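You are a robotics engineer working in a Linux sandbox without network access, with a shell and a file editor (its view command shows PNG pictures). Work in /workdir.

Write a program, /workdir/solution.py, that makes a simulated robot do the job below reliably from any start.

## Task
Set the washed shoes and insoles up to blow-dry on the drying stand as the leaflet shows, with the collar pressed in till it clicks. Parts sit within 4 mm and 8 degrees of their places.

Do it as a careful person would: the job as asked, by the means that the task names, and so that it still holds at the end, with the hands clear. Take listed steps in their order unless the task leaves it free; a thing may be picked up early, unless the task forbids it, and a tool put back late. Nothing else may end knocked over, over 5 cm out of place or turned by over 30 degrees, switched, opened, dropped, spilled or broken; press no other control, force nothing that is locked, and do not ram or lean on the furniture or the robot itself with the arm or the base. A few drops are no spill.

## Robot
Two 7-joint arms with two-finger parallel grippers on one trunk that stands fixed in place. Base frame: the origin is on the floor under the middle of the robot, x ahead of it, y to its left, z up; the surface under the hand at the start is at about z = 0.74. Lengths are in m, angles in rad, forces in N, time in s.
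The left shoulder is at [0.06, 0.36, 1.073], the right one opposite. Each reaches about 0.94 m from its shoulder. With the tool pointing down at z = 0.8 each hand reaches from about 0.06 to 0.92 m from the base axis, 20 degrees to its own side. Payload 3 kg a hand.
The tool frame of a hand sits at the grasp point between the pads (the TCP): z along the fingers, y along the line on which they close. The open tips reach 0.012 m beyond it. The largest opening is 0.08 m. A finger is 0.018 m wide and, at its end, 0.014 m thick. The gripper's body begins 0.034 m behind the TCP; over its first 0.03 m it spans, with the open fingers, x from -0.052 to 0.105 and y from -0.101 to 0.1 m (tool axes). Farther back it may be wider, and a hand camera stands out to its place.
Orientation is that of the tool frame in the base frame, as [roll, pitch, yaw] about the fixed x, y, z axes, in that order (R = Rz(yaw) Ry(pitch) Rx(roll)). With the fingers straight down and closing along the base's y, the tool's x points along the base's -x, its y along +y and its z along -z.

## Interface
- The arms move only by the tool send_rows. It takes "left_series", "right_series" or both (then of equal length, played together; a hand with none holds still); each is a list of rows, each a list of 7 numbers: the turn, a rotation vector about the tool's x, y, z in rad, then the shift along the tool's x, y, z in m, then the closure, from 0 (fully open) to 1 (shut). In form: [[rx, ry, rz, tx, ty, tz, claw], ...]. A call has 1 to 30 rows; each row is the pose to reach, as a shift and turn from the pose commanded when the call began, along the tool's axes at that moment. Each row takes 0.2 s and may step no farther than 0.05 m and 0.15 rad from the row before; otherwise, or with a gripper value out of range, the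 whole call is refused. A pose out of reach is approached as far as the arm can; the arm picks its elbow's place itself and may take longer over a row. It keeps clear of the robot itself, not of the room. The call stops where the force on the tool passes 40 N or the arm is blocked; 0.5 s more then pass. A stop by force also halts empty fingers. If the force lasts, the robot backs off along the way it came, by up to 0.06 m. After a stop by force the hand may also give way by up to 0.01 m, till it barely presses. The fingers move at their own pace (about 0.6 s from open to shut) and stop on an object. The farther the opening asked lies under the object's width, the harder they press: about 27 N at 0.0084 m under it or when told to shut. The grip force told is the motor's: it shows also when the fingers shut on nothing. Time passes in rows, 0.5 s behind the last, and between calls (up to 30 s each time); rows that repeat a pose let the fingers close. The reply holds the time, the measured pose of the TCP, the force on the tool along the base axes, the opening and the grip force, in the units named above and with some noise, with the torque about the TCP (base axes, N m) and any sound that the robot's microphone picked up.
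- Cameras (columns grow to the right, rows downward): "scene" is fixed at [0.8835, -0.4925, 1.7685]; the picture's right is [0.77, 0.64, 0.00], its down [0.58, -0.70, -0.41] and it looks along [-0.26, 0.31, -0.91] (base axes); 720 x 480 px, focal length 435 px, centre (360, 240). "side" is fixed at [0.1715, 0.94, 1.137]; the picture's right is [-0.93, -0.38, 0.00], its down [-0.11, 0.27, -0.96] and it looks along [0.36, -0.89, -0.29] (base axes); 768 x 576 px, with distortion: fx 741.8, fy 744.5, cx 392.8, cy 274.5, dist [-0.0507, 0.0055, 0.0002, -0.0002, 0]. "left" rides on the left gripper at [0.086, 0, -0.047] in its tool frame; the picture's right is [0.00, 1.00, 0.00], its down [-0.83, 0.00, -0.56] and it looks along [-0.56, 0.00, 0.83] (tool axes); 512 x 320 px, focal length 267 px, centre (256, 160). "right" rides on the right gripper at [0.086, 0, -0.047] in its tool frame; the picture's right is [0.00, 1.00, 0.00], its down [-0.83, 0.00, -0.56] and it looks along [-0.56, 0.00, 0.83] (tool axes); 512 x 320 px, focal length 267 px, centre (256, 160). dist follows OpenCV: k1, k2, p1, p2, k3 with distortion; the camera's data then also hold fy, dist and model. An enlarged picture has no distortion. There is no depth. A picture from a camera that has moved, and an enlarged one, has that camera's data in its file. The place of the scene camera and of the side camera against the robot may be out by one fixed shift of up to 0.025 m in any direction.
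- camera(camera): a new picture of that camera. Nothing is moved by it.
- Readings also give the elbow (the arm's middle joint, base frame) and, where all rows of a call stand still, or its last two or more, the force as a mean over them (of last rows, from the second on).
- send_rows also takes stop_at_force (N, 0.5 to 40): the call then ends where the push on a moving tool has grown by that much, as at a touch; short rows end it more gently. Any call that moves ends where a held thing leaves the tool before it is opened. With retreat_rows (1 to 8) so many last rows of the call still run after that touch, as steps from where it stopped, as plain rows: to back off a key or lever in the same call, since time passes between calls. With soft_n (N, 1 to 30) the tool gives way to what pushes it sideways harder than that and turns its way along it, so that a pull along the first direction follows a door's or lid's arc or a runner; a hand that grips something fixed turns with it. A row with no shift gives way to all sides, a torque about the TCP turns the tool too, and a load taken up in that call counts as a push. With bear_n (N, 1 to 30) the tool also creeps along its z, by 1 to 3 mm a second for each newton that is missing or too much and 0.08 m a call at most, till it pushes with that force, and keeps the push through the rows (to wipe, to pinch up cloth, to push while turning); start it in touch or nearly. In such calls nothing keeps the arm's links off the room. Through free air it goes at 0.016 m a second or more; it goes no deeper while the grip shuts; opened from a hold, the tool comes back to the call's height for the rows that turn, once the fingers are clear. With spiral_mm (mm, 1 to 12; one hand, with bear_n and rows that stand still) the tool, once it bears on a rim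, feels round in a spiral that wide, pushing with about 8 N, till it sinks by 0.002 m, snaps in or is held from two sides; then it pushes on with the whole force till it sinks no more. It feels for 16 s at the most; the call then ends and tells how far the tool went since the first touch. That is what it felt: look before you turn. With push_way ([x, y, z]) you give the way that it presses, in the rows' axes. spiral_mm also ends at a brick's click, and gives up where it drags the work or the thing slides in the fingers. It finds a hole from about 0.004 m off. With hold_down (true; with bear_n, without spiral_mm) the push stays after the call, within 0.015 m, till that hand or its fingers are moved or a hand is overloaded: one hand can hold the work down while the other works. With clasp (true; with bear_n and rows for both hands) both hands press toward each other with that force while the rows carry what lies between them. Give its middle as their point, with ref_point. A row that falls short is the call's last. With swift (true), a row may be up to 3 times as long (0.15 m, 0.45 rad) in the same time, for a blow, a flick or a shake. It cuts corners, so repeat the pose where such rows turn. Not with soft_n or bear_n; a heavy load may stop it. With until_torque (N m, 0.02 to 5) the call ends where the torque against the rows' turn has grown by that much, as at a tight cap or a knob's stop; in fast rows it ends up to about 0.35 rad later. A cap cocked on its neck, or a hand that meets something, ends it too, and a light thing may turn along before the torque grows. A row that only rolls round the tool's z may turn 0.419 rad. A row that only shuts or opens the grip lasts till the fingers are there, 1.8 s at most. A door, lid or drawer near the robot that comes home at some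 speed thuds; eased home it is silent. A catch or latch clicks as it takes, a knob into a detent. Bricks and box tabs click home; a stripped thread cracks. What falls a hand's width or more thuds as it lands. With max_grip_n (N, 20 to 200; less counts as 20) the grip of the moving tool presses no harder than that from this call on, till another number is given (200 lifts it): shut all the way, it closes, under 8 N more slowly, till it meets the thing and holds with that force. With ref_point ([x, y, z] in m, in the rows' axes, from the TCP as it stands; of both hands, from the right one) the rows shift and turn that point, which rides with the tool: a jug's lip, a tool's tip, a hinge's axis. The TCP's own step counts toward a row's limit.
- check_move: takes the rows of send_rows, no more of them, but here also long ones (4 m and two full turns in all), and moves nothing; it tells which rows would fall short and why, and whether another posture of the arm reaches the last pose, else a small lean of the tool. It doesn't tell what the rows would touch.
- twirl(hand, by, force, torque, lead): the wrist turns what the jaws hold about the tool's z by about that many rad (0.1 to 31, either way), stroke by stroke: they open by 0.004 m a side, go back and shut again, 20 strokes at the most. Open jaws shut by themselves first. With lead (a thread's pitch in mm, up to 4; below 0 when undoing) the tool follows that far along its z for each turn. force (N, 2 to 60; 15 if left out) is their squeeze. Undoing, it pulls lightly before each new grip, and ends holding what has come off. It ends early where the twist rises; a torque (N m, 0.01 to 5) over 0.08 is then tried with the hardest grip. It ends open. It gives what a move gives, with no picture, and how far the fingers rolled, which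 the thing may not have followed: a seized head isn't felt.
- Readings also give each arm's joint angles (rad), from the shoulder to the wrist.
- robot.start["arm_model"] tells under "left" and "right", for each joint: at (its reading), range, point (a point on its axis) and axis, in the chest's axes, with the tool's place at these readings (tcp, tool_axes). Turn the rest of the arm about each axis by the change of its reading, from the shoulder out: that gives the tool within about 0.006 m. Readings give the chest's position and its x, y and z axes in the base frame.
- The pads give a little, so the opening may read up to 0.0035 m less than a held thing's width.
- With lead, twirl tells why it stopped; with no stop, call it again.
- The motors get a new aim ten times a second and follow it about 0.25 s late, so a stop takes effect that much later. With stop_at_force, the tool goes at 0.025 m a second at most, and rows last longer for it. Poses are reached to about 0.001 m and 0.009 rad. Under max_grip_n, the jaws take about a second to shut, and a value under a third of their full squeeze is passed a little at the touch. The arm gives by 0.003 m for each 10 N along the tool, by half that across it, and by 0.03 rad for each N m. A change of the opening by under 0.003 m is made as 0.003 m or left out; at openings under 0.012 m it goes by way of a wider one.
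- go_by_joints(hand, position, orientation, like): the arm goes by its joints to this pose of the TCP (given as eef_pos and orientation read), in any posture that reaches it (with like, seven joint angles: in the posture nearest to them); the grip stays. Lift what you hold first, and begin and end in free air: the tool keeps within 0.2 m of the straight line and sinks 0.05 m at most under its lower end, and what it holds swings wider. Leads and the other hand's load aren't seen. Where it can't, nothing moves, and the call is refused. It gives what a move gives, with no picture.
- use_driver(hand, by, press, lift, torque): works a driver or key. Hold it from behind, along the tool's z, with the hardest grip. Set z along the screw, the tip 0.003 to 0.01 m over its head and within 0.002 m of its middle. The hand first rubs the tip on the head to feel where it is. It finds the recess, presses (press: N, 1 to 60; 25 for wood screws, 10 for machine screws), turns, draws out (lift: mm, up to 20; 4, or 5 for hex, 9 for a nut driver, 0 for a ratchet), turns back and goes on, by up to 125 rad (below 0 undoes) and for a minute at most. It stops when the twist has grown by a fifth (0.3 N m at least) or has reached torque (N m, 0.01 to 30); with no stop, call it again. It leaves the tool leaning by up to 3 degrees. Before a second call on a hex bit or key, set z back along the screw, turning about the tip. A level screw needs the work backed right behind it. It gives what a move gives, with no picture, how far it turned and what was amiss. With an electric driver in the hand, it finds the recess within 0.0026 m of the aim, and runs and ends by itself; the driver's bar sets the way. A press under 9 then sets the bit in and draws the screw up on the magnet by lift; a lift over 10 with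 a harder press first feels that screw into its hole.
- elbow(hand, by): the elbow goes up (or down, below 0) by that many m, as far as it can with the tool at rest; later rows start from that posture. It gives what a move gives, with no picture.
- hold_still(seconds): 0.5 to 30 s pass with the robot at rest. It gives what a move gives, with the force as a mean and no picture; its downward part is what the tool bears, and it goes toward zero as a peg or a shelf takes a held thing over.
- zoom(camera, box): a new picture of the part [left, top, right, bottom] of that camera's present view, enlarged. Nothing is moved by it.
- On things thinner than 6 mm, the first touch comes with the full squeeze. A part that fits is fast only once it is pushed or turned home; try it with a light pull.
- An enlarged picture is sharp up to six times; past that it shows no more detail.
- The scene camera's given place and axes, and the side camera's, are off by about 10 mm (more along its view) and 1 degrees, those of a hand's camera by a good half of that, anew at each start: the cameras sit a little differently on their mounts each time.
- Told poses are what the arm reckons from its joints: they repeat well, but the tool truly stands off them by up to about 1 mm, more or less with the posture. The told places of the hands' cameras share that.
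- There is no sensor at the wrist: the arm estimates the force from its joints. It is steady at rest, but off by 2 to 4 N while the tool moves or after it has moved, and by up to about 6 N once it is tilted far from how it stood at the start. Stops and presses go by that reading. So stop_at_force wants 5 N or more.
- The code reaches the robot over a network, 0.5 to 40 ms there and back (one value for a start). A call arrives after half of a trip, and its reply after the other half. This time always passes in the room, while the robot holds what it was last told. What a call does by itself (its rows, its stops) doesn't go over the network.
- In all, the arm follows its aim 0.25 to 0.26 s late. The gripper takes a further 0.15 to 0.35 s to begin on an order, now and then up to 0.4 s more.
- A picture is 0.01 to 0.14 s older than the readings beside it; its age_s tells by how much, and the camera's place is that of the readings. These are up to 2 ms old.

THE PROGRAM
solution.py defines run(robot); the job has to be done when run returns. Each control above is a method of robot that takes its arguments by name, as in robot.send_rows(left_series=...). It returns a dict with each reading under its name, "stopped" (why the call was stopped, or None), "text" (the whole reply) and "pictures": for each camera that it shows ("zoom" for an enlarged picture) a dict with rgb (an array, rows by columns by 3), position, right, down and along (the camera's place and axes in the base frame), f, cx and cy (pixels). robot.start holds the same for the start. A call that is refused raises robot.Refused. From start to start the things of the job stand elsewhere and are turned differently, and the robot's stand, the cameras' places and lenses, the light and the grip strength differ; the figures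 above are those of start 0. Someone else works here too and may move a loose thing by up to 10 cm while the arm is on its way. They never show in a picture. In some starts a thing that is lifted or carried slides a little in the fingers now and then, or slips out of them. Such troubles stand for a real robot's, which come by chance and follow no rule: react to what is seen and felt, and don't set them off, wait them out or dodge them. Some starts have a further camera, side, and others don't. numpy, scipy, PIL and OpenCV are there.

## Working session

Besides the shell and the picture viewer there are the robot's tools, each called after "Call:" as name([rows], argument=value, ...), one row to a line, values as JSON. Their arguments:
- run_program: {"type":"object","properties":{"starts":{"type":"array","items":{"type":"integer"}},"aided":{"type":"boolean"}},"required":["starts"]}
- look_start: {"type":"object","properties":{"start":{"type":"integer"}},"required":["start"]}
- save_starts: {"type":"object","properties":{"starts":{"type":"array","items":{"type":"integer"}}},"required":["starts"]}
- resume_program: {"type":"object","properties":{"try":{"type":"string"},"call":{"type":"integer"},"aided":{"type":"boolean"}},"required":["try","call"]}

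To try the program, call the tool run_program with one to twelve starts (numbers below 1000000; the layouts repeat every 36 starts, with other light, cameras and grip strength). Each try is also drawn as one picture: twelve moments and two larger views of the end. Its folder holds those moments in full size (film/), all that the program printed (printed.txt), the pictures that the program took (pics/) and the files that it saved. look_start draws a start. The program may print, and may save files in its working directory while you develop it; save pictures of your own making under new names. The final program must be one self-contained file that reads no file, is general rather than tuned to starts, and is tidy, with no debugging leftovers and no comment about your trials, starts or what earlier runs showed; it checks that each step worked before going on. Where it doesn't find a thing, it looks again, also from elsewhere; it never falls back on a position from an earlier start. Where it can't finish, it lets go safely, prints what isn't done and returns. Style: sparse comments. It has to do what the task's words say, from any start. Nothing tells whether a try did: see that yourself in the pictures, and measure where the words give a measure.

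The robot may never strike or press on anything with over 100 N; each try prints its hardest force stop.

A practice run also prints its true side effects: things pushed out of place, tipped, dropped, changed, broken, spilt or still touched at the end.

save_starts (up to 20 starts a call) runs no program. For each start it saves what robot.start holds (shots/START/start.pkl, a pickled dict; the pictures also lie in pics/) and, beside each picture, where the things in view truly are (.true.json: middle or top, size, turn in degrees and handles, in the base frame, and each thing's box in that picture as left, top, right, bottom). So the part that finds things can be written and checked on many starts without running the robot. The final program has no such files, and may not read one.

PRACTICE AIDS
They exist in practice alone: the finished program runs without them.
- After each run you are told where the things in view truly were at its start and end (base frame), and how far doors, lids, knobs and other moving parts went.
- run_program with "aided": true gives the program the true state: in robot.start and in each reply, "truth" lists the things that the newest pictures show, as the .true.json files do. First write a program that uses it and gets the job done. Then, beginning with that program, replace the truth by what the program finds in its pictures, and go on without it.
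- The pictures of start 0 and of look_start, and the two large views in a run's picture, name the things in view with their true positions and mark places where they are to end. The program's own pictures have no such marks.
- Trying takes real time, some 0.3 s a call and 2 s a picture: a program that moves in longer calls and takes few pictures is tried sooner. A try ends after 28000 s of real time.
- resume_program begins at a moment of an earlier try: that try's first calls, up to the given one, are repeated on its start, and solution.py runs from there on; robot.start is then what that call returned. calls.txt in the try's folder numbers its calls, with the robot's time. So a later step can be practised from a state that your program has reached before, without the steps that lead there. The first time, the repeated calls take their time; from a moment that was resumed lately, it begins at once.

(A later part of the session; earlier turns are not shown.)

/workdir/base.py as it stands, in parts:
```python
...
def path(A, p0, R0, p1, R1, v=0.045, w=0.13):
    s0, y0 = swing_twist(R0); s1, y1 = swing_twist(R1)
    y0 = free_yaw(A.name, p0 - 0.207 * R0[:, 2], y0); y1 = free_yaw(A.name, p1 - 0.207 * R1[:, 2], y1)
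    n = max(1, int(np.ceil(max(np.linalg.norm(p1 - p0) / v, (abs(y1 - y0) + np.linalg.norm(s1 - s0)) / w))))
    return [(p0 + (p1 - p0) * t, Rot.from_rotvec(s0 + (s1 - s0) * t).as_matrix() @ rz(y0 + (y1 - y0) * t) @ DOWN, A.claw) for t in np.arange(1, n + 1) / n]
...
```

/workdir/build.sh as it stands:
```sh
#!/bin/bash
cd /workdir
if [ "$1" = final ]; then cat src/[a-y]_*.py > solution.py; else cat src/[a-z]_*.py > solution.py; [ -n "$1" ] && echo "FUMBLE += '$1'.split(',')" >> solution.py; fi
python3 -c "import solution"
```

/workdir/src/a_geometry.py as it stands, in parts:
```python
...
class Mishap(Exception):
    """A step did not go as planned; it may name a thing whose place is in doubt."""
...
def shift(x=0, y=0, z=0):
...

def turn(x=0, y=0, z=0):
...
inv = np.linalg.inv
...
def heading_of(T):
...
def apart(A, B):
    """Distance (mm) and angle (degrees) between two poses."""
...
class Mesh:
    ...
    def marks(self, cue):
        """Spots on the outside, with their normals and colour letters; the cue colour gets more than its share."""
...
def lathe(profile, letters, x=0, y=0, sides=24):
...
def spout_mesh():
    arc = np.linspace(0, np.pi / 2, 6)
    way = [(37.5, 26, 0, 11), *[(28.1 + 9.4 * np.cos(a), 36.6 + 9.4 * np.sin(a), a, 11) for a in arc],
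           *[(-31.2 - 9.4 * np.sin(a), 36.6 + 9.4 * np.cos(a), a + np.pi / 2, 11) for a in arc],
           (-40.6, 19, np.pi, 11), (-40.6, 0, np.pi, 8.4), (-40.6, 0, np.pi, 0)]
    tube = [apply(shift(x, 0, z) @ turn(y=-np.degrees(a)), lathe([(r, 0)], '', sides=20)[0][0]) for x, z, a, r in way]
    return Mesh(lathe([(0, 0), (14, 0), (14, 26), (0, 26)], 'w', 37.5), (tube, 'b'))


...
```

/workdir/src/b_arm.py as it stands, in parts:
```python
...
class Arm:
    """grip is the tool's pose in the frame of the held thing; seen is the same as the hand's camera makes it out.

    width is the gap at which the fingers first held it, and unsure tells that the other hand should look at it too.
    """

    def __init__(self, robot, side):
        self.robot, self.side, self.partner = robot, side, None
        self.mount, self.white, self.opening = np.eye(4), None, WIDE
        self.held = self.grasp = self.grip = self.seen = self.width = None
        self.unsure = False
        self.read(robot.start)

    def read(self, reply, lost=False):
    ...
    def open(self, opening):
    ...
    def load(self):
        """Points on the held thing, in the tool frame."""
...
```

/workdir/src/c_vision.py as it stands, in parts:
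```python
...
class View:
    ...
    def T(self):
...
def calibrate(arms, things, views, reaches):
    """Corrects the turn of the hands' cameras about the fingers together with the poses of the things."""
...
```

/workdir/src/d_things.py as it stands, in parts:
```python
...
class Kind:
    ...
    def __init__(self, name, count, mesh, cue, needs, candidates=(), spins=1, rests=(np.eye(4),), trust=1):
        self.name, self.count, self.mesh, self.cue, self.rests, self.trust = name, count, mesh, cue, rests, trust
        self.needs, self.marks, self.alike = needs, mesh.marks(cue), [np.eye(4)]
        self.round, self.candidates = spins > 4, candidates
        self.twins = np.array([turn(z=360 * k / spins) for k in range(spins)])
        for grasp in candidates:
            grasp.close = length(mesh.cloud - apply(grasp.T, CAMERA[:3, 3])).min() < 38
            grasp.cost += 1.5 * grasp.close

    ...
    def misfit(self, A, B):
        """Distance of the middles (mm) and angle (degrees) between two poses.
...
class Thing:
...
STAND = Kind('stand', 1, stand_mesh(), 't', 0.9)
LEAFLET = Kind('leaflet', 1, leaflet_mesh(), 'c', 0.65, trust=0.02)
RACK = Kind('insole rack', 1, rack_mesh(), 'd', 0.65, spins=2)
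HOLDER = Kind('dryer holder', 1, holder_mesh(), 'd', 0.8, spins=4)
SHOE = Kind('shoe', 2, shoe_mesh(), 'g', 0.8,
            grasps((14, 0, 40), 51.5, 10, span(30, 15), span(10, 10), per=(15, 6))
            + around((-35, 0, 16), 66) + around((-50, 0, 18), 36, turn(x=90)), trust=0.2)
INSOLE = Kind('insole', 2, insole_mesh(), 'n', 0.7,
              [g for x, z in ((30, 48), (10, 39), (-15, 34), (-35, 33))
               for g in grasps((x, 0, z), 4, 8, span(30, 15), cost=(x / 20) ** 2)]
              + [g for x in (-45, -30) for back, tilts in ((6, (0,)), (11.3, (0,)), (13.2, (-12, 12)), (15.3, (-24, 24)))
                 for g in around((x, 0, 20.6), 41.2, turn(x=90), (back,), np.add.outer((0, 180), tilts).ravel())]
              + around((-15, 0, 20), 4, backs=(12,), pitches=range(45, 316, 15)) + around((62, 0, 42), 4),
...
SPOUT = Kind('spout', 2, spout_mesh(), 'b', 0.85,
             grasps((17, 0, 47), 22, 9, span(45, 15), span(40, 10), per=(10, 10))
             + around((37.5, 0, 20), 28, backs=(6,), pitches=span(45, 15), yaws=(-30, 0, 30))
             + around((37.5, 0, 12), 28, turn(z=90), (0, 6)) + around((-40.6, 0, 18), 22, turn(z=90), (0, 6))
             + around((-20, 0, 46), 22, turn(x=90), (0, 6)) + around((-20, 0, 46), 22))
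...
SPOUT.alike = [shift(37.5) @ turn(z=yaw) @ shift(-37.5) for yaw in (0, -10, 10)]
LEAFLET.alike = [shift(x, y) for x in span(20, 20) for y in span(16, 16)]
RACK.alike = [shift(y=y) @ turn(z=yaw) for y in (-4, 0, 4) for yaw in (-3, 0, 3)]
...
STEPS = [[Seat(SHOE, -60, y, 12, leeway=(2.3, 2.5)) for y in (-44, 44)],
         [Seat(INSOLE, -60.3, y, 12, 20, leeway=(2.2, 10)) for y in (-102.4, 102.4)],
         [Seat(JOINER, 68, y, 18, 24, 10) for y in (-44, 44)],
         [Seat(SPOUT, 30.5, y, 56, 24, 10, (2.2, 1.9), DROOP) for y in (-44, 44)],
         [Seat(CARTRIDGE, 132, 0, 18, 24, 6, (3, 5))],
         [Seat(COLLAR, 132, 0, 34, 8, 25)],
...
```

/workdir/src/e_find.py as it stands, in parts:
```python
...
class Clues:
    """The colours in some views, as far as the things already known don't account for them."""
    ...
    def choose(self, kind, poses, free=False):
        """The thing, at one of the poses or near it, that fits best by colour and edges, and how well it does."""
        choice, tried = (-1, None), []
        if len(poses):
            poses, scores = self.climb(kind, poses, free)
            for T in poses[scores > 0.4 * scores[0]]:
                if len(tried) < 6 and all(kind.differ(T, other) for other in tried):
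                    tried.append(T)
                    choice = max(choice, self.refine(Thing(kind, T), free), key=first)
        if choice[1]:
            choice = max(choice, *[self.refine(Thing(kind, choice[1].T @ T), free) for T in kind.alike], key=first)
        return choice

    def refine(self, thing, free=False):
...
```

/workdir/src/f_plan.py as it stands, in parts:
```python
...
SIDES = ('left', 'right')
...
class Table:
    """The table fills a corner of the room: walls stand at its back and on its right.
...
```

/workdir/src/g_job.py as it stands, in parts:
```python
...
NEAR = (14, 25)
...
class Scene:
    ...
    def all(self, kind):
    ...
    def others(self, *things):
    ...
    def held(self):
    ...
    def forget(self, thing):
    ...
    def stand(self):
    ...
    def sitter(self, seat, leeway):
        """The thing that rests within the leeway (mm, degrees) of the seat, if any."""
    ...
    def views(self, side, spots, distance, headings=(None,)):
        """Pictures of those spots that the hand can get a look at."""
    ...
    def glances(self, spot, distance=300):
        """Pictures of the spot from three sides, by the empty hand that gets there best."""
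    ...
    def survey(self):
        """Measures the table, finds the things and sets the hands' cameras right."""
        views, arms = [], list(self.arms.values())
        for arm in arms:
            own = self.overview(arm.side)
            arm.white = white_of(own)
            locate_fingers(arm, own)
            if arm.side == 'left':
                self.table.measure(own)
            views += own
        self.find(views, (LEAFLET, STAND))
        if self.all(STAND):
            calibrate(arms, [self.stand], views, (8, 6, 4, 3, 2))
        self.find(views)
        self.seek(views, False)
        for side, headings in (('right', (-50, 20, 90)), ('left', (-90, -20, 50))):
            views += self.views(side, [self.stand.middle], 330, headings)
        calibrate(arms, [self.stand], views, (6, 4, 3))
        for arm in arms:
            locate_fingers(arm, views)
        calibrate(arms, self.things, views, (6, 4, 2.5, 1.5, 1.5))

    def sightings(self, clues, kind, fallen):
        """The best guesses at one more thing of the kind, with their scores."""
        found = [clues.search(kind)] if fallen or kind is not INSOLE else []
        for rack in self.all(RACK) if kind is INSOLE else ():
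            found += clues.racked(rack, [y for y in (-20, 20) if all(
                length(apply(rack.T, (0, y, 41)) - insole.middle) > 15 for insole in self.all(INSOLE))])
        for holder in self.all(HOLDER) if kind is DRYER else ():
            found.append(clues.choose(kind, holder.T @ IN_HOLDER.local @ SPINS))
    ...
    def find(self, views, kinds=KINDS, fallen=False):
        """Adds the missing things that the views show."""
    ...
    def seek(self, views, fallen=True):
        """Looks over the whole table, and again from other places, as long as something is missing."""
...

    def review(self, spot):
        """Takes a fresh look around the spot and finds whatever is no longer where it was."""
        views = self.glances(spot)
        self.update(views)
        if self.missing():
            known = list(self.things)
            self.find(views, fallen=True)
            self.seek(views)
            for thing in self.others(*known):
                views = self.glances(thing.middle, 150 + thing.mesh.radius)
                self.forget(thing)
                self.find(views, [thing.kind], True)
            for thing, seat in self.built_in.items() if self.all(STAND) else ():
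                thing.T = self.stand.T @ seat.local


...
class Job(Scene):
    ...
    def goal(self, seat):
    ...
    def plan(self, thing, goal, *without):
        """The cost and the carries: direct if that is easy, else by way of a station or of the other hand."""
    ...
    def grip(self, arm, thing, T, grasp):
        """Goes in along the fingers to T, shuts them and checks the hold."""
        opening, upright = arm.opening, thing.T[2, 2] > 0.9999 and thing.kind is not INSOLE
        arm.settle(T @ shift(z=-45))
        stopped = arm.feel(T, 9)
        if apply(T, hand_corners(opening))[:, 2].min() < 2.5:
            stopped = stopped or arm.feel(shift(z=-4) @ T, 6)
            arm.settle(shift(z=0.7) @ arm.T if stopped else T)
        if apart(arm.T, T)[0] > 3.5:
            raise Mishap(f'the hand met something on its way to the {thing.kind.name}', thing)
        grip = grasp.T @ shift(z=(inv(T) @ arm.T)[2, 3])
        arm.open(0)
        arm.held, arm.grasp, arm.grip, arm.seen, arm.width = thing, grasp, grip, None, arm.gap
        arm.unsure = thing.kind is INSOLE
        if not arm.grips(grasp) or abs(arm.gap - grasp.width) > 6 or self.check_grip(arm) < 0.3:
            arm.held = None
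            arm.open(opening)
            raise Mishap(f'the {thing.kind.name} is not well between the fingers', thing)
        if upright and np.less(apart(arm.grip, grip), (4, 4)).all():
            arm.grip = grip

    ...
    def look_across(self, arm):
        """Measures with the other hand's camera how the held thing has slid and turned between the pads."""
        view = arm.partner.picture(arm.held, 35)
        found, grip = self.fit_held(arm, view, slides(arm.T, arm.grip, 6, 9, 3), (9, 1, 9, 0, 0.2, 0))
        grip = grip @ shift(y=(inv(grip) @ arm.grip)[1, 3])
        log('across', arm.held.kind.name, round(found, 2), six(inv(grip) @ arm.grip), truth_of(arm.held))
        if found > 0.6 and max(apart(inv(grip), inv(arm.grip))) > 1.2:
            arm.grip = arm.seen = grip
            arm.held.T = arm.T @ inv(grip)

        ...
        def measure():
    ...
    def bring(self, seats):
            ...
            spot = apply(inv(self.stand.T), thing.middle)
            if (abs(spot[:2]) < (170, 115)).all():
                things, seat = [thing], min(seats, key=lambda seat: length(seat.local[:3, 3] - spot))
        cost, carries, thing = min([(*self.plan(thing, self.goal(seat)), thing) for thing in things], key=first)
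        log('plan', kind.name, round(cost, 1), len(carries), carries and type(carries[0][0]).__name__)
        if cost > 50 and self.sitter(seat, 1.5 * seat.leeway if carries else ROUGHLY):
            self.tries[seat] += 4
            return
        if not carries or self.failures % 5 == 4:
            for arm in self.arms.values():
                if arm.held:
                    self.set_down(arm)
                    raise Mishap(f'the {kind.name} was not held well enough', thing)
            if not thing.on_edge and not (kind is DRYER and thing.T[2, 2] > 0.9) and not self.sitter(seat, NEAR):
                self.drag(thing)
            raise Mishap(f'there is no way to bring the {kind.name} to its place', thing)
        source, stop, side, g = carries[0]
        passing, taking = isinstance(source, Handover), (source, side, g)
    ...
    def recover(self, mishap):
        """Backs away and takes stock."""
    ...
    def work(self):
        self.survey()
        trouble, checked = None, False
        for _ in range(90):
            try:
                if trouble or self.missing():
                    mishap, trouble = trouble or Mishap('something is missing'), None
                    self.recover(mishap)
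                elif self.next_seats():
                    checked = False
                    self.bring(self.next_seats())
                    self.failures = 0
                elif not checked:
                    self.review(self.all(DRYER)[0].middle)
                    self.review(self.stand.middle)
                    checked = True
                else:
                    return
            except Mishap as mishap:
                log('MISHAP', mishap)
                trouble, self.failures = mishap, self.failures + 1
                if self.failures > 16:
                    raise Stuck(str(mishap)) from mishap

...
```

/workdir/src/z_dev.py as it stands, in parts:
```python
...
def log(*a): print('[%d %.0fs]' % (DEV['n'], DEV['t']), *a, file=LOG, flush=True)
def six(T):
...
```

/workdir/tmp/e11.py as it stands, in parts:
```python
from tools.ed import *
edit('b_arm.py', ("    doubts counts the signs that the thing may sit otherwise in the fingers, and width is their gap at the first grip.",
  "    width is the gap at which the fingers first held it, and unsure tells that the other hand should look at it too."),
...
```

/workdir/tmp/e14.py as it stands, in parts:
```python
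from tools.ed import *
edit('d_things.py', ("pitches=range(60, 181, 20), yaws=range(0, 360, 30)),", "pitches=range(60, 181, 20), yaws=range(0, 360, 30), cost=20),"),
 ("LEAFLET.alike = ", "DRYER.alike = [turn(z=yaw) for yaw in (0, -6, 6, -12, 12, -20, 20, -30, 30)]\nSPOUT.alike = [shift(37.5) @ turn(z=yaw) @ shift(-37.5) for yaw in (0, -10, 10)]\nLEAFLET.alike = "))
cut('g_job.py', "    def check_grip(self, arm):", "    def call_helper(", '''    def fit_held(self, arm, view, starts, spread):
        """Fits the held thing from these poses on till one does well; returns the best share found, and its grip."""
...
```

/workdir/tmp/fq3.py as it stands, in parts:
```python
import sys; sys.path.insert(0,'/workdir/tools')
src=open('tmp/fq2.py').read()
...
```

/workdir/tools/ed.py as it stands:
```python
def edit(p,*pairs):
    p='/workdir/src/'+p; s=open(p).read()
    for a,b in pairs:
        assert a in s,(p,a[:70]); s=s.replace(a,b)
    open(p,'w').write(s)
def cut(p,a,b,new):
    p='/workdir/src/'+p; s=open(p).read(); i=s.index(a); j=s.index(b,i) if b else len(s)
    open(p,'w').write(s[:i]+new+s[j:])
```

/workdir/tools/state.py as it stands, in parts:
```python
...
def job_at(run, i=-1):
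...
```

```bash
cd /workdir; cp bak/src8/e_find.py src/e_find.py; cat > tmp/e1.py <<'EOF'
import sys; sys.path.insert(0,'/workdir/tools')
from ed import *
edit('a_geometry.py', ("lathe([(0, 0), (14, 0), (14, 26), (0, 26)], 'w', 37.5)", "lathe([(0, 0), (14, 0), (14, 26), (0, 26)], 'wwb', 37.5)"))
edit('d_things.py', ("self.needs, self.marks, self.alike = needs, mesh.marks(cue), [np.eye(4)]", "self.needs, self.marks, self.alike, self.reversals = needs, mesh.marks(cue), [np.eye(4)], []"),
 ("LEAFLET.alike =", "SPOUT.reversals = [shift(-3.1) @ turn(z=180)]\nLEAFLET.alike ="))
edit('e_find.py', ("""        if choice[1]:
            choice = max(choice, *[self.refine(Thing(kind, choice[1].T @ T), free) for T in kind.alike], key=first)
""", """        for changes in (kind.reversals, kind.alike) if choice[1] else ():
            choice = max([choice, *(self.refine(Thing(kind, choice[1].T @ T), free) for T in changes)], key=first)
"""))
EOF
python3 tmp/e1.py; ./build.sh
cat > tmp/se4.py <<'EOF'
from tools.off import *
import sys
S.log=lambda *a:None
R=shift(-3.1)@turn(z=180)
for run in sys.argv[1:]:
    D=pickle.load(open(f'/workdir/runs/{run}/views.pkl','rb'))
    arms,V=load(run,lambda d:d['i']<8)
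    for s in SIDES: arms[s].white=[d['white'] for d in D if d['side']==s][-1]
    th=[Thing(BYNAME[n],T) for n,T,h in [d for d in D if len(d['things'])==15][0]['things']]
    t=Table(); t.measure(V[:4])
    cl=Clues(V,[x for x in th if x.kind in (STAND,LEAFLET,RACK,HOLDER,SHOE,INSOLE)],t)
    for x in th:
        if x.kind is SPOUT:
            print(run,six(x.T),[round(cl.refine(Thing(SPOUT,T))[0],2) for T in (x.T,x.T@R)])
EOF
./py tmp/se4.py 042_start36 042_start37 042_start38 042_start39 042_start40 042_start41 042_start42 042_start44 042_start45 042_start47 042_start50 042_start55
```

```text
042_start36 [ 716.5 -106.6   -0.     0.     0.   -77.1] [np.float64(1.37), np.float64(0.79)]
042_start36 [ 572.7 -434.8    0.    -0.     0.   -81. ] [np.float64(1.36), np.float64(1.03)]
042_start37 [468.1 -63.3  -0.   -0.    0.  178.4] [np.float64(1.34), np.float64(0.93)]
042_start37 [ 588.5 -533.9    0.     0.     0.   -27.8] [np.float64(1.12), np.float64(0.8)]
042_start38 [ 637.1 -350.9   -0.    -0.    -0.   144.2] [np.float64(1.42), np.float64(1.06)]
042_start38 [ 883.1 -466.3    0.     0.     0.   172.5] [np.float64(1.13), np.float64(0.89)]
042_start39 [ 662.9 -270.1    0.    -0.     0.    92.8] [np.float64(1.53), np.float64(1.26)]
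042_start39 [ 387.  -193.1   -0.     0.     0.     3.9] [np.float64(1.19), np.float64(0.94)]
042_start40 [ 653.9 -334.6   -0.     0.    -0.   -71.1] [np.float64(1.42), np.float64(1.11)]
042_start40 [ 735.9 -325.6   -0.    -0.     0.  -112.2] [np.float64(1.41), np.float64(1.16)]
042_start41 [ 749.8 -112.8    0.     0.     0.   -89.4] [np.float64(1.49), np.float64(1.19)]
042_start41 [ 783.1 -277.    -0.    -0.     0.   113.9] [np.float64(1.52), np.float64(1.12)]
042_start42 [ 630.  -153.1   -0.     0.    -0.    37. ] [np.float64(1.4), np.float64(1.06)]
042_start42 [ 789.7 -318.7   -0.     0.     0.   -76.1] [np.float64(1.3), np.float64(1.05)]
042_start44 [ 589.3 -104.3    0.    -0.    -0.   -56. ] [np.float64(1.53), np.float64(1.1)]
042_start44 [ 451.9 -227.     0.     0.    -0.   -11.1] [np.float64(1.3), np.float64(1.04)]
042_start45 [ 642.9 -255.9   -0.     0.    -0.    92.2] [np.float64(1.5), np.float64(1.26)]
042_start45 [ 432.8 -227.8   -0.     0.     0.   -82.3] [np.float64(1.28), np.float64(1.02)]
042_start47 [ 524.1 -127.8   -0.    -0.     0.  -176.3] [np.float64(1.52), np.float64(1.1)]
042_start47 [ 806.1   22.6    0.     0.     0.  -134.4] [np.float64(1.37), np.float64(0.86)]
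042_start50 [ 644.1 -352.     0.     0.     0.   -75.6] [np.float64(1.44), np.float64(1.11)]
042_start50 [ 386.7 -524.4   -0.    -0.     0.     3.9] [np.float64(1.1), np.float64(1.12)]
042_start55 [ 484.8 -289.4    0.    -0.     0.   146.1] [np.float64(1.27), np.float64(1.04)]
042_start55 [ 528.2 -423.7    0.    -0.     0.    40.3] [np.float64(1.27), np.float64(0.95)]
```

```bash
cd /workdir; cat > tmp/e1.py <<'EOF'
import sys; sys.path.insert(0,'/workdir/tools')
from ed import *
edit('g_job.py', ("""        calibrate(arms, self.things, views, (6, 4, 2.5, 1.5, 1.5))
""", """        calibrate(arms, self.things, views, (6, 4, 2.5, 1.5, 1.5))
        for spout in self.all(SPOUT):
            clues = Clues(views, self.others(spout), self.table)
            own, reverse = (clues.refine(Thing(SPOUT, T))[0] for T in (spout.T, spout.T @ SPOUT.reversals[0]))
            log('ends', round(own, 2), round(reverse, 2))
            if reverse > own - 0.18:
                self.inspect(spout)
        self.seek(views, False)
"""),
("""    def review(self, spot):
""", """    def inspect(self, thing):
        \"\"\"Finds the thing anew in close pictures.\"\"\"
        views = self.glances(thing.middle, 150 + thing.mesh.radius)
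        self.forget(thing)
        self.find(views, [thing.kind], True)

    def review(self, spot):
"""),
("""                views = self.glances(thing.middle, 150 + thing.mesh.radius)
                self.forget(thing)
                self.find(views, [thing.kind], True)
            for thing, seat""", """                self.inspect(thing)
            for thing, seat"""),
("""        trouble, checked = None, False
        for _ in range(90):""", """        trouble, shaken, checked = None, False, False
        for _ in range(120):"""),
("""                    mishap, trouble = trouble or Mishap('something is missing'), None
                    self.recover(mishap)
""", """                    mishap, trouble, shaken = trouble or Mishap('something is missing'), None, True
                    self.recover(mishap)
                elif shaken and not self.held():
                    shaken = False
                    self.review(self.stand.middle)
"""),
("""        if found > 0.6 and max(apart(inv(grip), inv(arm.grip))) > 1.2:
""", """        arm.strange = found < 0.5
        if found > 0.6 and max(apart(inv(grip), inv(arm.grip))) > 1.2:
"""),
("        arm.unsure = thing.kind is INSOLE\n", "        arm.unsure, arm.strange = thing.kind is INSOLE, False\n"),
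("        if not carries or self.failures % 5 == 4:\n", "        strange = self.failures > 1 and any(arm.held and arm.strange for arm in self.arms.values())\n        if strange or not carries or self.failures % 5 == 4:\n"))
edit('b_arm.py', ("        self.unsure = False\n", "        self.unsure = self.strange = False\n"),
("""    width is the gap at which the fingers first held it, and unsure tells that the other hand should look at it too.
""", """    width is the gap at which the fingers first held it.
    unsure tells that the other hand should look at it too, and strange that this hand did not recognise it.
"""))
EOF
python3 tmp/e1.py; ./build.sh; cat tmp/p37.py; grep -nE "MISHAP|plan insole|placed|find insole" runs/042_start37/log.txt | cut -c1-150
```

```text
from tools.state import *
D=pickle.load(open('runs/042_start37/views.pkl','rb')); i=[k for k,d in enumerate(D) if d['n']>214][0]
job=job_at('042_start37',i)
t=min(job.all(INSOLE),key=lambda t:t.T[0,3]); print(six(t.T), [six(s.T) for s in job.all(SHOE)], six(job.stand.T))
seat=STEPS[1][0]
print(job.plan(t,job.goal(seat))[0])
room=job.room(t)
for g in INSOLE.holds():
    out=[]
    for lean in (-6,-3,0,3):
        P=t.level@shift(z=10)@turn(x=lean)@shift(z=-10); T=P@g.T
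        out.append('%d:'%lean+','.join('%s%.0f'%('' if INSOLE.admits(inv(t.T)@T,o-1.5) else 'x',room.gap('left',T,o)) for o in (11,15,20)))
    print(six(g.T@DOWN),'%.1f %.1f'%(strain('left',T),strain('right',T)),' '.join(out))
9:[32 46s] find insole rack 1.25 [785.2 294.3  -0.    0.    0.  -93.3]
12:[32 46s] find insole 1.41 [766.  295.8  10.    4.   -0.  -93. ]
13:[32 46s] find insole 1.25 [806.1 293.   10.    4.4  -0.  -92.9]
48:[88 133s] placed [ 0.9 -0.7 -0.  -0.   0.   0.3] [1.2 0.3] truth-est [1.5 0.7 0.5] tilt 0/0
68:[123 175s] placed [ 1.8  0.2 -0.  -0.   0.   0.3] [1.8 0.3] truth-est [ 0.9 -0.1  0.5] tilt 0/0
69:[123 175s] plan insole 27.9 1 Stop
89:[161 229s] placed [-1.7  0.7  0.   4.2  0.  -0.1] [1.9 4.2] truth-est [-0.8  0.4  0.8] tilt 4/4
90:[161 229s] plan insole 15.4 1 Stop
105:[187 268s] MISHAP the insole slipped out of the fingers
116:[204 296s] find insole 1.54 [578.   25.6  12.   -4.3   0.  -93. ]
117:[214 314s] find insole 1.63 [578.3  24.7  12.   -5.    0.  -93.5]
118:[214 314s] plan insole inf 0 []
142:[251 376s] placed [ -0.6   0.6  -0.   -0.   -0.  165. ] [0.8 0. ] truth-est [ 0.8  0.5 -0. ] tilt 0/0
164:[281 409s] placed [ -0.5   0.3   0.   -0.   -0.  165. ] [0.6 0. ] truth-est [ 0.8 -0.3 -0. ] tilt 0/0
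186:[314 448s] placed [-0.8  1.   0.1 -0.  -0.  -0.5] [1.3 0.6] truth-est [-0.2 -0.3  0.2] tilt 4/4
209:[348 489s] placed [-0.   0.3  0.  -0.  -0.  -0.5] [0.3 0.5] truth-est [ 0.1 -0.3  0.2] tilt 4/4
230:[378 522s] placed [ 0.6 -0.7  0.   0.   0.  -0.2] [1.  0.2] truth-est [ 0.6 -0.6 -0.2] tilt 0/0
252:[411 558s] placed [  0.9   0.1   0.    0.    0.  165. ] [0.9 0. ] truth-est [1.1 0.2 0. ] tilt 0/0
272:[451 621s] placed [ -0.4  -0.2  -0.6   1.9  -0.4 -75.6] [54.  75.6] truth-est [-0.2  0.4  0.3] tilt 0/0
303:[489 673s] placed [ 0.5  0.6  0.   0.   0.  -0. ] [0.8 0. ] truth-est [-1.2  0.3  0.1] tilt 2/2
```

```bash
cd /workdir; ./py tmp/p37.py | cut -c1-150 | awk 'NR<=2 || NR%2==1'
```

```text
[578.3  24.7  12.   -5.    0.  -93.5] [array([636.5,  16.7,  12. ,   0. ,  -0. , -93. ]), array([724. ,  12.2,  12. ,   0. ,  -0. , -93.9])] [675.7 -4
19.803104728928684
[ 30.   0.  48.   0.  30. 180.] 0.7 0.1 -6:-1,-3,-6 -3:x1,-1,-3 0:x4,x2,-0 3:x7,x5,x2
[ 30.   0.  48.   0.  15. 180.] 2.5 0.1 -6:-1,-3,-5 -3:x2,-0,-3 0:x5,x3,0 3:x7,x5,x3
[  30.    0.   48.    0.    0. -180.] inf 0.0 -6:-1,-3,-3 -3:x2,-0,-2 0:x5,x3,0 3:x8,x6,x4
[ 30.   0.  48.  -0. -15. 180.] inf 0.1 -6:0,-0,-0 -3:x3,2,1 0:x6,x4,3 3:x9,x7,x5
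[ 30.   0.  48.  -0. -30. 180.] inf 0.6 -6:0,0,0 -3:x2,2,2 0:x5,x5,5 3:x8,x8,x8
[ 10.   0.  39.   0. -15.   0.] 0.2 inf -6:-1,-2,-5 -3:x1,-1,-2 0:x4,x2,-0 3:x7,x5,x2
[10.  0. 39.  0.  0.  0.] 0.0 inf -6:-2,-3,-6 -3:x1,-1,-3 0:x3,x1,-1 3:x6,x4,x2
[10.  0. 39.  0. 15.  0.] 0.1 4.3 -6:-3,-4,-6 -3:x1,-1,-3 0:x3,x1,-1 3:x6,x4,x1
[-15.   0.  34.   0.  30. 180.] 0.7 0.1 -6:3,1,-1 -3:x5,3,1 0:x6,x5,3 3:x8,x6,5
[-15.   0.  34.   0.  15. 180.] 1.5 0.1 -6:3,2,-0 -3:x5,4,1 0:x8,x6,3 3:x9,x8,5
[ -15.    0.   34.    0.    0. -180.] inf 0.0 -6:0,0,-2 -3:x2,2,0 0:x4,x3,2 3:x7,x5,4
[-35.   0.  33.   0.  30. 180.] 0.7 0.1 -6:-1,1,2 -3:x-1,1,3 0:x-0,x1,3 3:x0,x1,3
[-35.   0.  33.   0.  15. 180.] 1.2 0.1 -6:-0,-0,2 -3:x-0,-0,2 0:x-1,x0,3 3:x-1,x1,3
[ -35.    0.   33.    0.    0. -180.] inf 0.0 -6:1,2,2 -3:x0,1,3 0:x1,x1,3 3:x0,x1,3
```

```bash
cd /workdir; cat > tmp/p37b.py <<'EOF'
from tools.state import *
D=pickle.load(open('runs/042_start37/views.pkl','rb')); i=[k for k,d in enumerate(D) if d['n']>214][0]
job=job_at('042_start37',i)
print(D[i]['n'], six(job.stand.T))
for seat in STEPS[1]:
    t=job.sitter(seat,NEAR); print(six(inv(job.stand.T@seat.local)@t.T), INSOLE.misfit(t.T,job.stand.T@seat.local), job.plan(t,job.goal(seat))[0])
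EOF
./py tmp/p37b.py; awk -F'[][ ]' '$2>=183 && $2<=222' runs/042_start37/log.txt | cut -c1-150; grep -E "TRUE insole|END insole" runs/042_start37/log.txt
```

```text
222 [675.7 -43.4  -0.    0.   -0.  -93.7]
[-1.3  0.8 -0.  -5.   0.   0.3] (np.float64(1.9195085928743356), np.float64(5.035775761382478)) 19.803104728928684
[-3.1  1.8  0.   5.9  0.   0.3] (np.float64(3.1230750526925277), np.float64(5.945783457628302)) inf
[186 266s] across insole 0.91 [ 3.   0.  -0.6  0.  -0.3 -0. ] truth-est [-1.2 -0.3  0.6] tilt 6/6
[187 268s]   rows {'stop_at_force': 12} F [0.5 0.2 0. ] gap 0.0 STOP stopped in row 6 (left hand): the held thing left the tool; the commanded pose is
[187 268s] MISHAP the insole slipped out of the fingers
[194 284s]   unwind left None [-0.46  0.32  0.73  2.31  0.4   0.52 -1.68] -> [ 0.2   0.25  0.07  2.29  0.72  0.62 -1.9 ] off 0.5
[195 284s] TRUTH off washed insole 200.5 [581.  25.  44.] -94.0 5
[198 290s]   unwind left None [ 1.18  0.05 -0.63  2.78 -0.27 -0.1   0.3 ] -> [ 1.33  0.05 -0.72  2.79  0.01 -0.1   0.09] off 0.5
[200 291s]   unwind left None [ 1.33  0.05 -0.72  2.79  0.01 -0.1   0.09] -> [ 1.37  0.06 -0.73  2.78  0.09 -0.09  0.03] off 0.5
[202 293s]   unwind left None [ 1.26  0.05 -0.61  2.73  0.18  0.01  0.06] -> [ 0.67  0.04 -0.08  2.73 -0.1   0.01  0.27] off 0.2
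[204 296s]  fit stand 3 q 0.76 [675.7 -43.4  -0.    0.   -0.  -93.7] moved 1.1 0.1
[204 296s]  fit shoe 3 q 0.62 [636.4  16.7  12.    0.   -0.  -93.1] moved 1.1 0.3
[204 296s]  fit shoe 3 q 0.78 [723.5  11.8  12.    0.   -0.  -93.4] moved 1.2 0.1
[204 296s]  fit insole 3 q 0.87 [783.8  13.1  12.    5.9   0.  -93.4] moved 1.8 1.8
[204 296s]  fit spout 3 q 0.85 [467.3 -63.4  -0.    0.    0.  178.1] moved 0.6 0.5
[204 296s] find insole 1.54 [578.   25.6  12.   -4.3   0.  -93. ]
[214 314s] find insole 1.63 [578.3  24.7  12.   -5.    0.  -93.5]
[214 314s] plan insole inf 0 []
[214 314s] plan joiner 12.0 1 Stop
[216 335s]   unwind left None [ 0.68 -0.39 -0.39  2.6  -0.33  0.87 -0.11] -> [ 0.31 -0.36 -0.02  2.61 -0.15  0.84 -0.24] off 0.2
[218 339s]   unwind left None [ 0.27 -0.63 -0.54  2.46 -0.32  1.26 -1.66] -> [-0.38 -0.53  0.01  2.47  0.01  1.21 -1.95] off 0.7
[218 339s] TAKE right joiner grasp [ 0.  0. 53.  0.  0.  0.] opening 38 tool [ 626.5 -290.7   53.    -0.     0.    50.4]
[222 346s]  fit joiner 1 q 0.92 [ 626.5 -291.6    0.     0.    -0.   -84.6] moved 0.8 0.0
[512 714s] END insole [2.2 4.5]
[512 714s] END insole [3.6 3.5]
[512 714s] TRUE insole [-0.7  1.9  0.8] 0.0 5
[512 714s] TRUE insole [-3.7 -2.6  0.8] 0.0 3
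```

```bash
cd /workdir; awk -F'[][ ]' '$2>=123 && $2<=162' runs/042_start37/log.txt | cut -c1-170; grep -h "TRUE insole" runs/04[0-2]*/log.txt | sed 's/.*insole//' | tr '\n' ';'
```

```text
[123 175s]  fit shoe 1 q 0.97 [636.2  18.3  12.    0.   -0.  -93.2] moved 1.8 0.3
[123 175s] placed [ 1.8  0.2 -0.  -0.   0.   0.3] [1.8 0.3] truth-est [ 0.9 -0.1  0.5] tilt 0/0
[123 175s] plan insole 27.9 1 Stop
[123 175s] TAKE left insole grasp [30.  0. 48.  0.  0.  0.] opening 20 tool [804.  262.6  58.    0.    0.  -92.9]
[126 194s]  fit insole 1 q 0.99 [802.  292.8  10.1  -0.   -0.1 -94. ] moved 3.5 4.7
[128 195s]  fit insole 1 q 1.00 [801.9 292.8  10.1  -0.1  -0.1 -94.1] moved 0.1 0.1
[134 203s]   open left 0 -> gap 3.5 F [-0.6  0.9 -0.2] q [-0.06  0.99  0.26  1.27 -0.27  0.91 -1.39]
[135 203s]  grip insole q 1.00 delta [ 0.  -0.1  0.   0.   0.  -0. ]
[135 203s] PUT [783.3  11.2  18.8   9.   -0.  -93.6] tool [774.1 -18.2  66.2   9.   -0.  -93.6] F [-0.6  0.9 -0.2]
[139 209s] base shown 169
[139 209s]  fit stand 1 q 0.89 [676.  -43.8  -0.    0.   -0.  -93.6] moved 1.3 0.0
[143 215s]   unwind right None [ 0.25 -0.43  0.4   2.87 -0.58  0.11  0.96] -> [ 0.43 -0.4   0.17  2.83 -0.87  0.17  1.18] off 0.7
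[144 215s] across insole 0.91 [-1.7 -0.   0.5 -0.   0.2  0. ] truth-est [1.4 0.2 0.4] tilt 9/9
[149 220s] base shown 108
[149 220s]  fit stand 1 q 0.87 [675.7 -42.6  -0.    0.   -0.  -93.7] moved 1.2 0.1
[151 220s] across insole 0.95 [ 0.2  0.  -0.5 -0.  -0.   0. ] truth-est [-0.3  0.6  0.7] tilt 9/9
[156 226s] touch: left 0.6
[156 226s] put: left 0.6
[157 227s]   open left 11 -> gap 10.6 F [ 0.6  1.4 -0.3] q [ 0.36  1.15  0.24  0.99 -0.36  0.89 -0.98]
[159 229s] base shown 287
[159 229s]  fit stand 1 q 0.91 [676.1 -42.6  -0.    0.   -0.  -93.6] moved 0.5 0.2
[161 229s]  fit insole 2 q 0.72 [783.   13.5  12.    0.9  -0.  -94.3] moved 2.4 1.1
[161 229s] placed [-1.7  0.7  0.   4.2  0.  -0.1] [1.9 4.2] truth-est [-0.8  0.4  0.8] tilt 4/4
[161 229s] plan insole 15.4 1 Stop
 [ 1.9 -2.8  0.8] 0.0 5; [-3.   0.4  0.8] 1.0 5; [ 0.3 -1.7  0.8] 0.0 5; [ 1.7 -2.4  0.8] 0.0 5; [ 1.2 -2.8  0.8] 0.0 5; [-0.9  1.   0.8] 0.0 5; [ 1.1 -1.8  0.8] 0.0 5; [ 0.9 -2.8  0.8] 0.0 5; [ 0.3 -2.   0.8] 0.0 4; [-0.4  0.8  0.8] 0.0 5; [-1.  -1.1  0.8] 0.0 5; [0.4 1.6 0.8] 0.0 5; [ 1.8 -1.8  0.8] 0.0 4; [-2.1  1.5  0.8] 0.0 5; [ 0.3 -1.8  0.8] 0.0 3; [-2.4  1.1  0.8] 0.0 5; [-0.7  1.9  0.8] 0.0 5; [-3.7 -2.6  0.8] 0.0 3; [ 0.3 -1.7  0.8] 0.0 5; [-1.3 -2.5  0.8] 0.0 5; [ 2.6 -1.6  0.8] 0.0 4; [0.3 1.7 0.8] 0.0 5; [ 1.4 -1.7  0.8] 0.0 5; [ 2.4 -2.1  0.8] 0.0 5; [-0.4 -1.6  0.8] 0.0 5; [0.2 0.7 0.8] 0.0 4; [-0.6 -0.6  0.8] 0.0 5; [ 0.5 -2.4  0.8] 0.0 5; [ 0.6 -1.6  0.8] 0.0 5; [-0.8  0.7  0.8] 0.0 5; [ 1.4 -1.6  0.8] 0.0 5; [ 0.5 -2.4  0.8] 0.0 5; [ 1.8 -2.5  0.8] 0.0 5; [-2.6  0.7  0.8] 0.0 5; [-1.9 -1.2  0.8] 0.0 3; [-0.6  1.   0.8] 0.0 4; [ 0.3 -1.7  0.8] 0.0 5; [1.4 1.9 0.8] 0.0 5;
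```

```bash
cd /workdir; cat > tmp/ix.py <<'EOF'
from tools.off import *
import sys,glob,re
rows=[]
for d in sorted(glob.glob('runs/04[0-9]_*')+glob.glob('runs/039_*')):
    try: D=pickle.load(open(d+'/views.pkl','rb'))
    except Exception: continue
    L=open(d+'/log.txt').read()
    tr=re.findall(r'TRUE insole \[(.*?)\]',L); pl=re.findall(r'insole \d q.*\n.*placed \[(.*?)\]',L)
    if len(tr)!=2: continue
    st=[T for n,T,h in D[-1]['things'] if n=='stand']
    ty=[t for v in D[-8:] for t in v['truth'] or [] if t['name']=='drying stand']
    if not st or not ty: continue
    dl=(heading_of(st[0])-ty[-1]['yaw']+180)%360-180
    mine=sorted([(inv(st[0])@T) for n,T,h in D[-1]['things'] if n=='insole'],key=lambda T:T[1,3])
    out=[]
    for s,y,M in zip(tr,(-102.4,102.4),mine):
        e=np.array(s.split(),float); x=e[0]+np.radians(dl)*y; yy=e[1]+np.radians(dl)*60
        out+= [x,M[0,3]+60.3]; rows.append((x,yy,M[0,3]+60.3,y))
    print(d[5:],'dyaw %.1f'%dl,'true/mine x',np.round(out,1),'placed',[p.split()[0] for p in pl])
A=np.array(rows); print(A.mean(0),A.std(0),(A[:,0]-A[:,2]).mean(),(A[:,0]-A[:,2]).std())
for s in(-1,1): print(A[A[:,3]*s>0].mean(0))
EOF
./py tmp/ix.py
```

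```text
039_start48 dyaw 0.0 true/mine x [ 1.   0.7 -7.  -6.5] placed ['-6.3', '0.']
039_start49 dyaw -0.2 true/mine x [-2.4 -1.5 -2.1 -1. ] placed ['-1.9', '-0.6', '-0.9']
039_start51 dyaw 0.4 true/mine x [ 0.1  1.3 -2.4 -2. ] placed ['1.3', '-2.']
039_start57 dyaw -0.4 true/mine x [ 0.8 -0.4 -2.  -2. ] placed ['-1.4', '3.4', '-3.3', '-0.4']Traceback (most recent call last):
  File "/workdir/tmp/ix.py", line 10, in <module>
    st=[T for n,T,h in D[-1]['things'] if n=='stand']
                       ~^^^^
IndexError: list index out of range
```

```bash
cd /workdir; sed -i 's/    L=open/    if not D: continue\n    L=open/' tmp/ix.py; ./py tmp/ix.py; grep -h -B1 "placed" runs/042*/log.txt | grep -A1 "fit insole" | grep placed | sed 's/.*placed//' | cut -c1-100
```

```text
039_start48 dyaw 0.0 true/mine x [ 1.   0.7 -7.  -6.5] placed ['-6.3', '0.']
039_start49 dyaw -0.2 true/mine x [-2.4 -1.5 -2.1 -1. ] placed ['-1.9', '-0.6', '-0.9']
039_start51 dyaw 0.4 true/mine x [ 0.1  1.3 -2.4 -2. ] placed ['1.3', '-2.']
039_start57 dyaw -0.4 true/mine x [ 0.8 -0.4 -2.  -2. ] placed ['-1.4', '3.4', '-3.3', '-0.4']
041_start43 dyaw -0.5 true/mine x [1.2 0.7 0.8 1.7] placed ['1.9', '1.1']
041_start46 dyaw 0.5 true/mine x [0.3 1.  0.  0.5] placed ['1.', '0.5']
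041_start48 dyaw 0.1 true/mine x [0.9 0.  1.1 0.5] placed ['0.5', '0.']
041_start49 dyaw -0.2 true/mine x [ 0.6  1.4 -0.7 -0.4] placed ['1.4', '-0.4']
041_start55 dyaw -0.5 true/mine x [-0.1 -0.6 -0.5 -0.4] placed ['-0.4', '-0.6']
041_start57 dyaw 0.0 true/mine x [ 1.8  1.5 -2.1 -0.1] placed ['-0.1', '1.5']
042_start36 dyaw 0.3 true/mine x [-0.2  1.3 -1.9 -0.2] placed ['-0.7', '-0.4']
042_start37 dyaw 0.3 true/mine x [-1.3 -1.3 -3.1 -3.1] placed ['-1.7']
042_start38 dyaw 0.3 true/mine x [-0.2 -0.6 -0.8  0.1] placed ['0.1', '-0.6']
042_start39 dyaw 0.1 true/mine x [2.4 0.7 0.5 0.4] placed ['0.4', '3.4', '0.7']
042_start40 dyaw 0.0 true/mine x [1.3 0.3 2.5 2.1] placed ['1.7', '0.2']
042_start41 dyaw -0.2 true/mine x [ 0.   0.5 -0.2  0.8] placed ['0.7', '1.']
042_start42 dyaw -0.1 true/mine x [-0.5  0.3  0.4  0.6] placed ['0.4', '1.']
042_start44 dyaw 0.3 true/mine x [ 0.  -0.3 -0.2 -0.6] placed ['-1.6', '-1.']
042_start45 dyaw 0.1 true/mine x [ 1.3  1.9  0.6 -1.2] placed ['-1.2', '1.9']
042_start47 dyaw 0.5 true/mine x [ 0.9  1.  -1.7 -0.7] placed ['-0.9', '1.1']
042_start50 dyaw -0.2 true/mine x [-1.5 -1.1 -1.  -0. ] placed ['0.3', '-2.2', '-0.1']
042_start55 dyaw -0.4 true/mine x [1.  0.2 0.7 1.2] placed ['-0.3', '0.']
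[-0.27 -0.85 -0.07  0.  ] [  1.66   1.55   1.47 102.4 ] -0.19543168369598626 0.8398138522246419
[   0.34   -1.44    0.32 -102.4 ]
[ -0.87  -0.25  -0.46 102.4 ]
 [-0.7  1.1  0.   4.3  0.   0.3] [0.9 4.3] truth-est [-1.  -0.2  0.8] tilt 3/4
 [-0.4 -1.8  0.  -5.7 -0.  -0.4] [0.7 5.7] truth-est [-1.7  0.9  1. ] tilt 5/6
 [-1.7  0.7  0.   4.2  0.  -0.1] [1.9 4.2] truth-est [-0.8  0.4  0.8] tilt 4/4
 [ 0.1  0.7  0.   5.1 -0.   0.2] [0.8 5.1] truth-est [-1.1 -0.   0.9] tilt 5/5
 [-0.6  1.1  0.   4.8  0.   0.1] [0.8 4.8] truth-est [ 0.6 -0.2  0.9] tilt 5/5
 [ 0.4 -0.8  0.  -4.5 -0.   0. ] [0.8 4.5] truth-est [-0.2  0.6  0.9] tilt 5/5
 [ 3.4  0.7  0.   4.8 -0.  -0.2] [3.4 4.8] truth-est [0.3 0.4 0.8] tilt 5/5
 [ 0.7  0.4  0.   4.4 -0.   0.2] [1.1 4.5] truth-est [1.  0.1 0.8] tilt 4/4
 [ 1.7  0.5  0.   4.5 -0.  -0. ] [1.8 4.5] truth-est [-0.6  0.2  0.8] tilt 5/5
 [ 0.2  1.6  0.   5.8 -0.   0.3] [0.7 5.8] truth-est [ 0.1 -0.2  0.9] tilt 5/6
 [ 0.7  0.4 -0.  -2.2  0.   0.9] [0.9 2.4] truth-est [-0.5 -0.5  0.8] tilt 3/2
 [1.  0.6 0.  3.8 0.  0.1] [1.2 3.8] truth-est [-0.8 -0.1  0.8] tilt 5/4
 [ 0.4  0.6  0.   5.2 -0.   0.3] [1.  5.2] truth-est [-0.3  0.2  0.8] tilt 5/5
 [ 1.   2.3  0.   5.9 -0.   0.6] [1.1 5.9] truth-est [-0.9 -0.2  0.9] tilt 5/6
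 [-1.6 -0.4  0.  -3.8  0.  -0. ] [1.7 3.8] truth-est [ 0.7 -1.6  0.7] tilt 5/4
 [-1.   0.4  0.   6.6 -0.   0.7] [1.6 6.7] truth-est [0.4 0.3 0.9] tilt 5/7
 [-1.2  0.4  0.   4.5  0.   0.1] [1.4 4.5] truth-est [1.3 0.2 0.8] tilt 5/4
 [1.9 1.5 0.  5.9 0.  0.1] [2.  5.9] truth-est [0.5 0.3 0.9] tilt 5/6
 [-0.9 -0.7  0.  -6.1  0.   0.1] [1.4 6.1] truth-est [-1.4 -1.3  0.8] tilt 5/6
 [ 1.1 -0.2  0.   3.4 -0.  -0.2] [1.4 3.4] truth-est [-0.2 -0.4  0.8] tilt 5/3
 [ 0.3  0.8 -0.  -2.4  0.   0.4] [0.9 2.4] truth-est [-1.2 -0.9  0.8] tilt 3/2
 [-2.2  1.3  0.   4.9 -0.   0.2] [2.2 4.9] truth-est [-0.5 -1.   0.9] tilt 5/5
 [-0.1  0.3  0.   2.7 -0.   0.1] [0.5 2.7] truth-est [-0.2 -0.1  0.8] tilt 3/3
 [-0.3 -1.2  0.  -5.2  0.  -0.2] [0.7 5.2] truth-est [0.4 0.1 0.9] tilt 5/5
 [0.  1.8 0.  6.1 0.  0.4] [0.6 6.1] truth-est [ 1.2 -0.2  0.9] tilt 5/6
```

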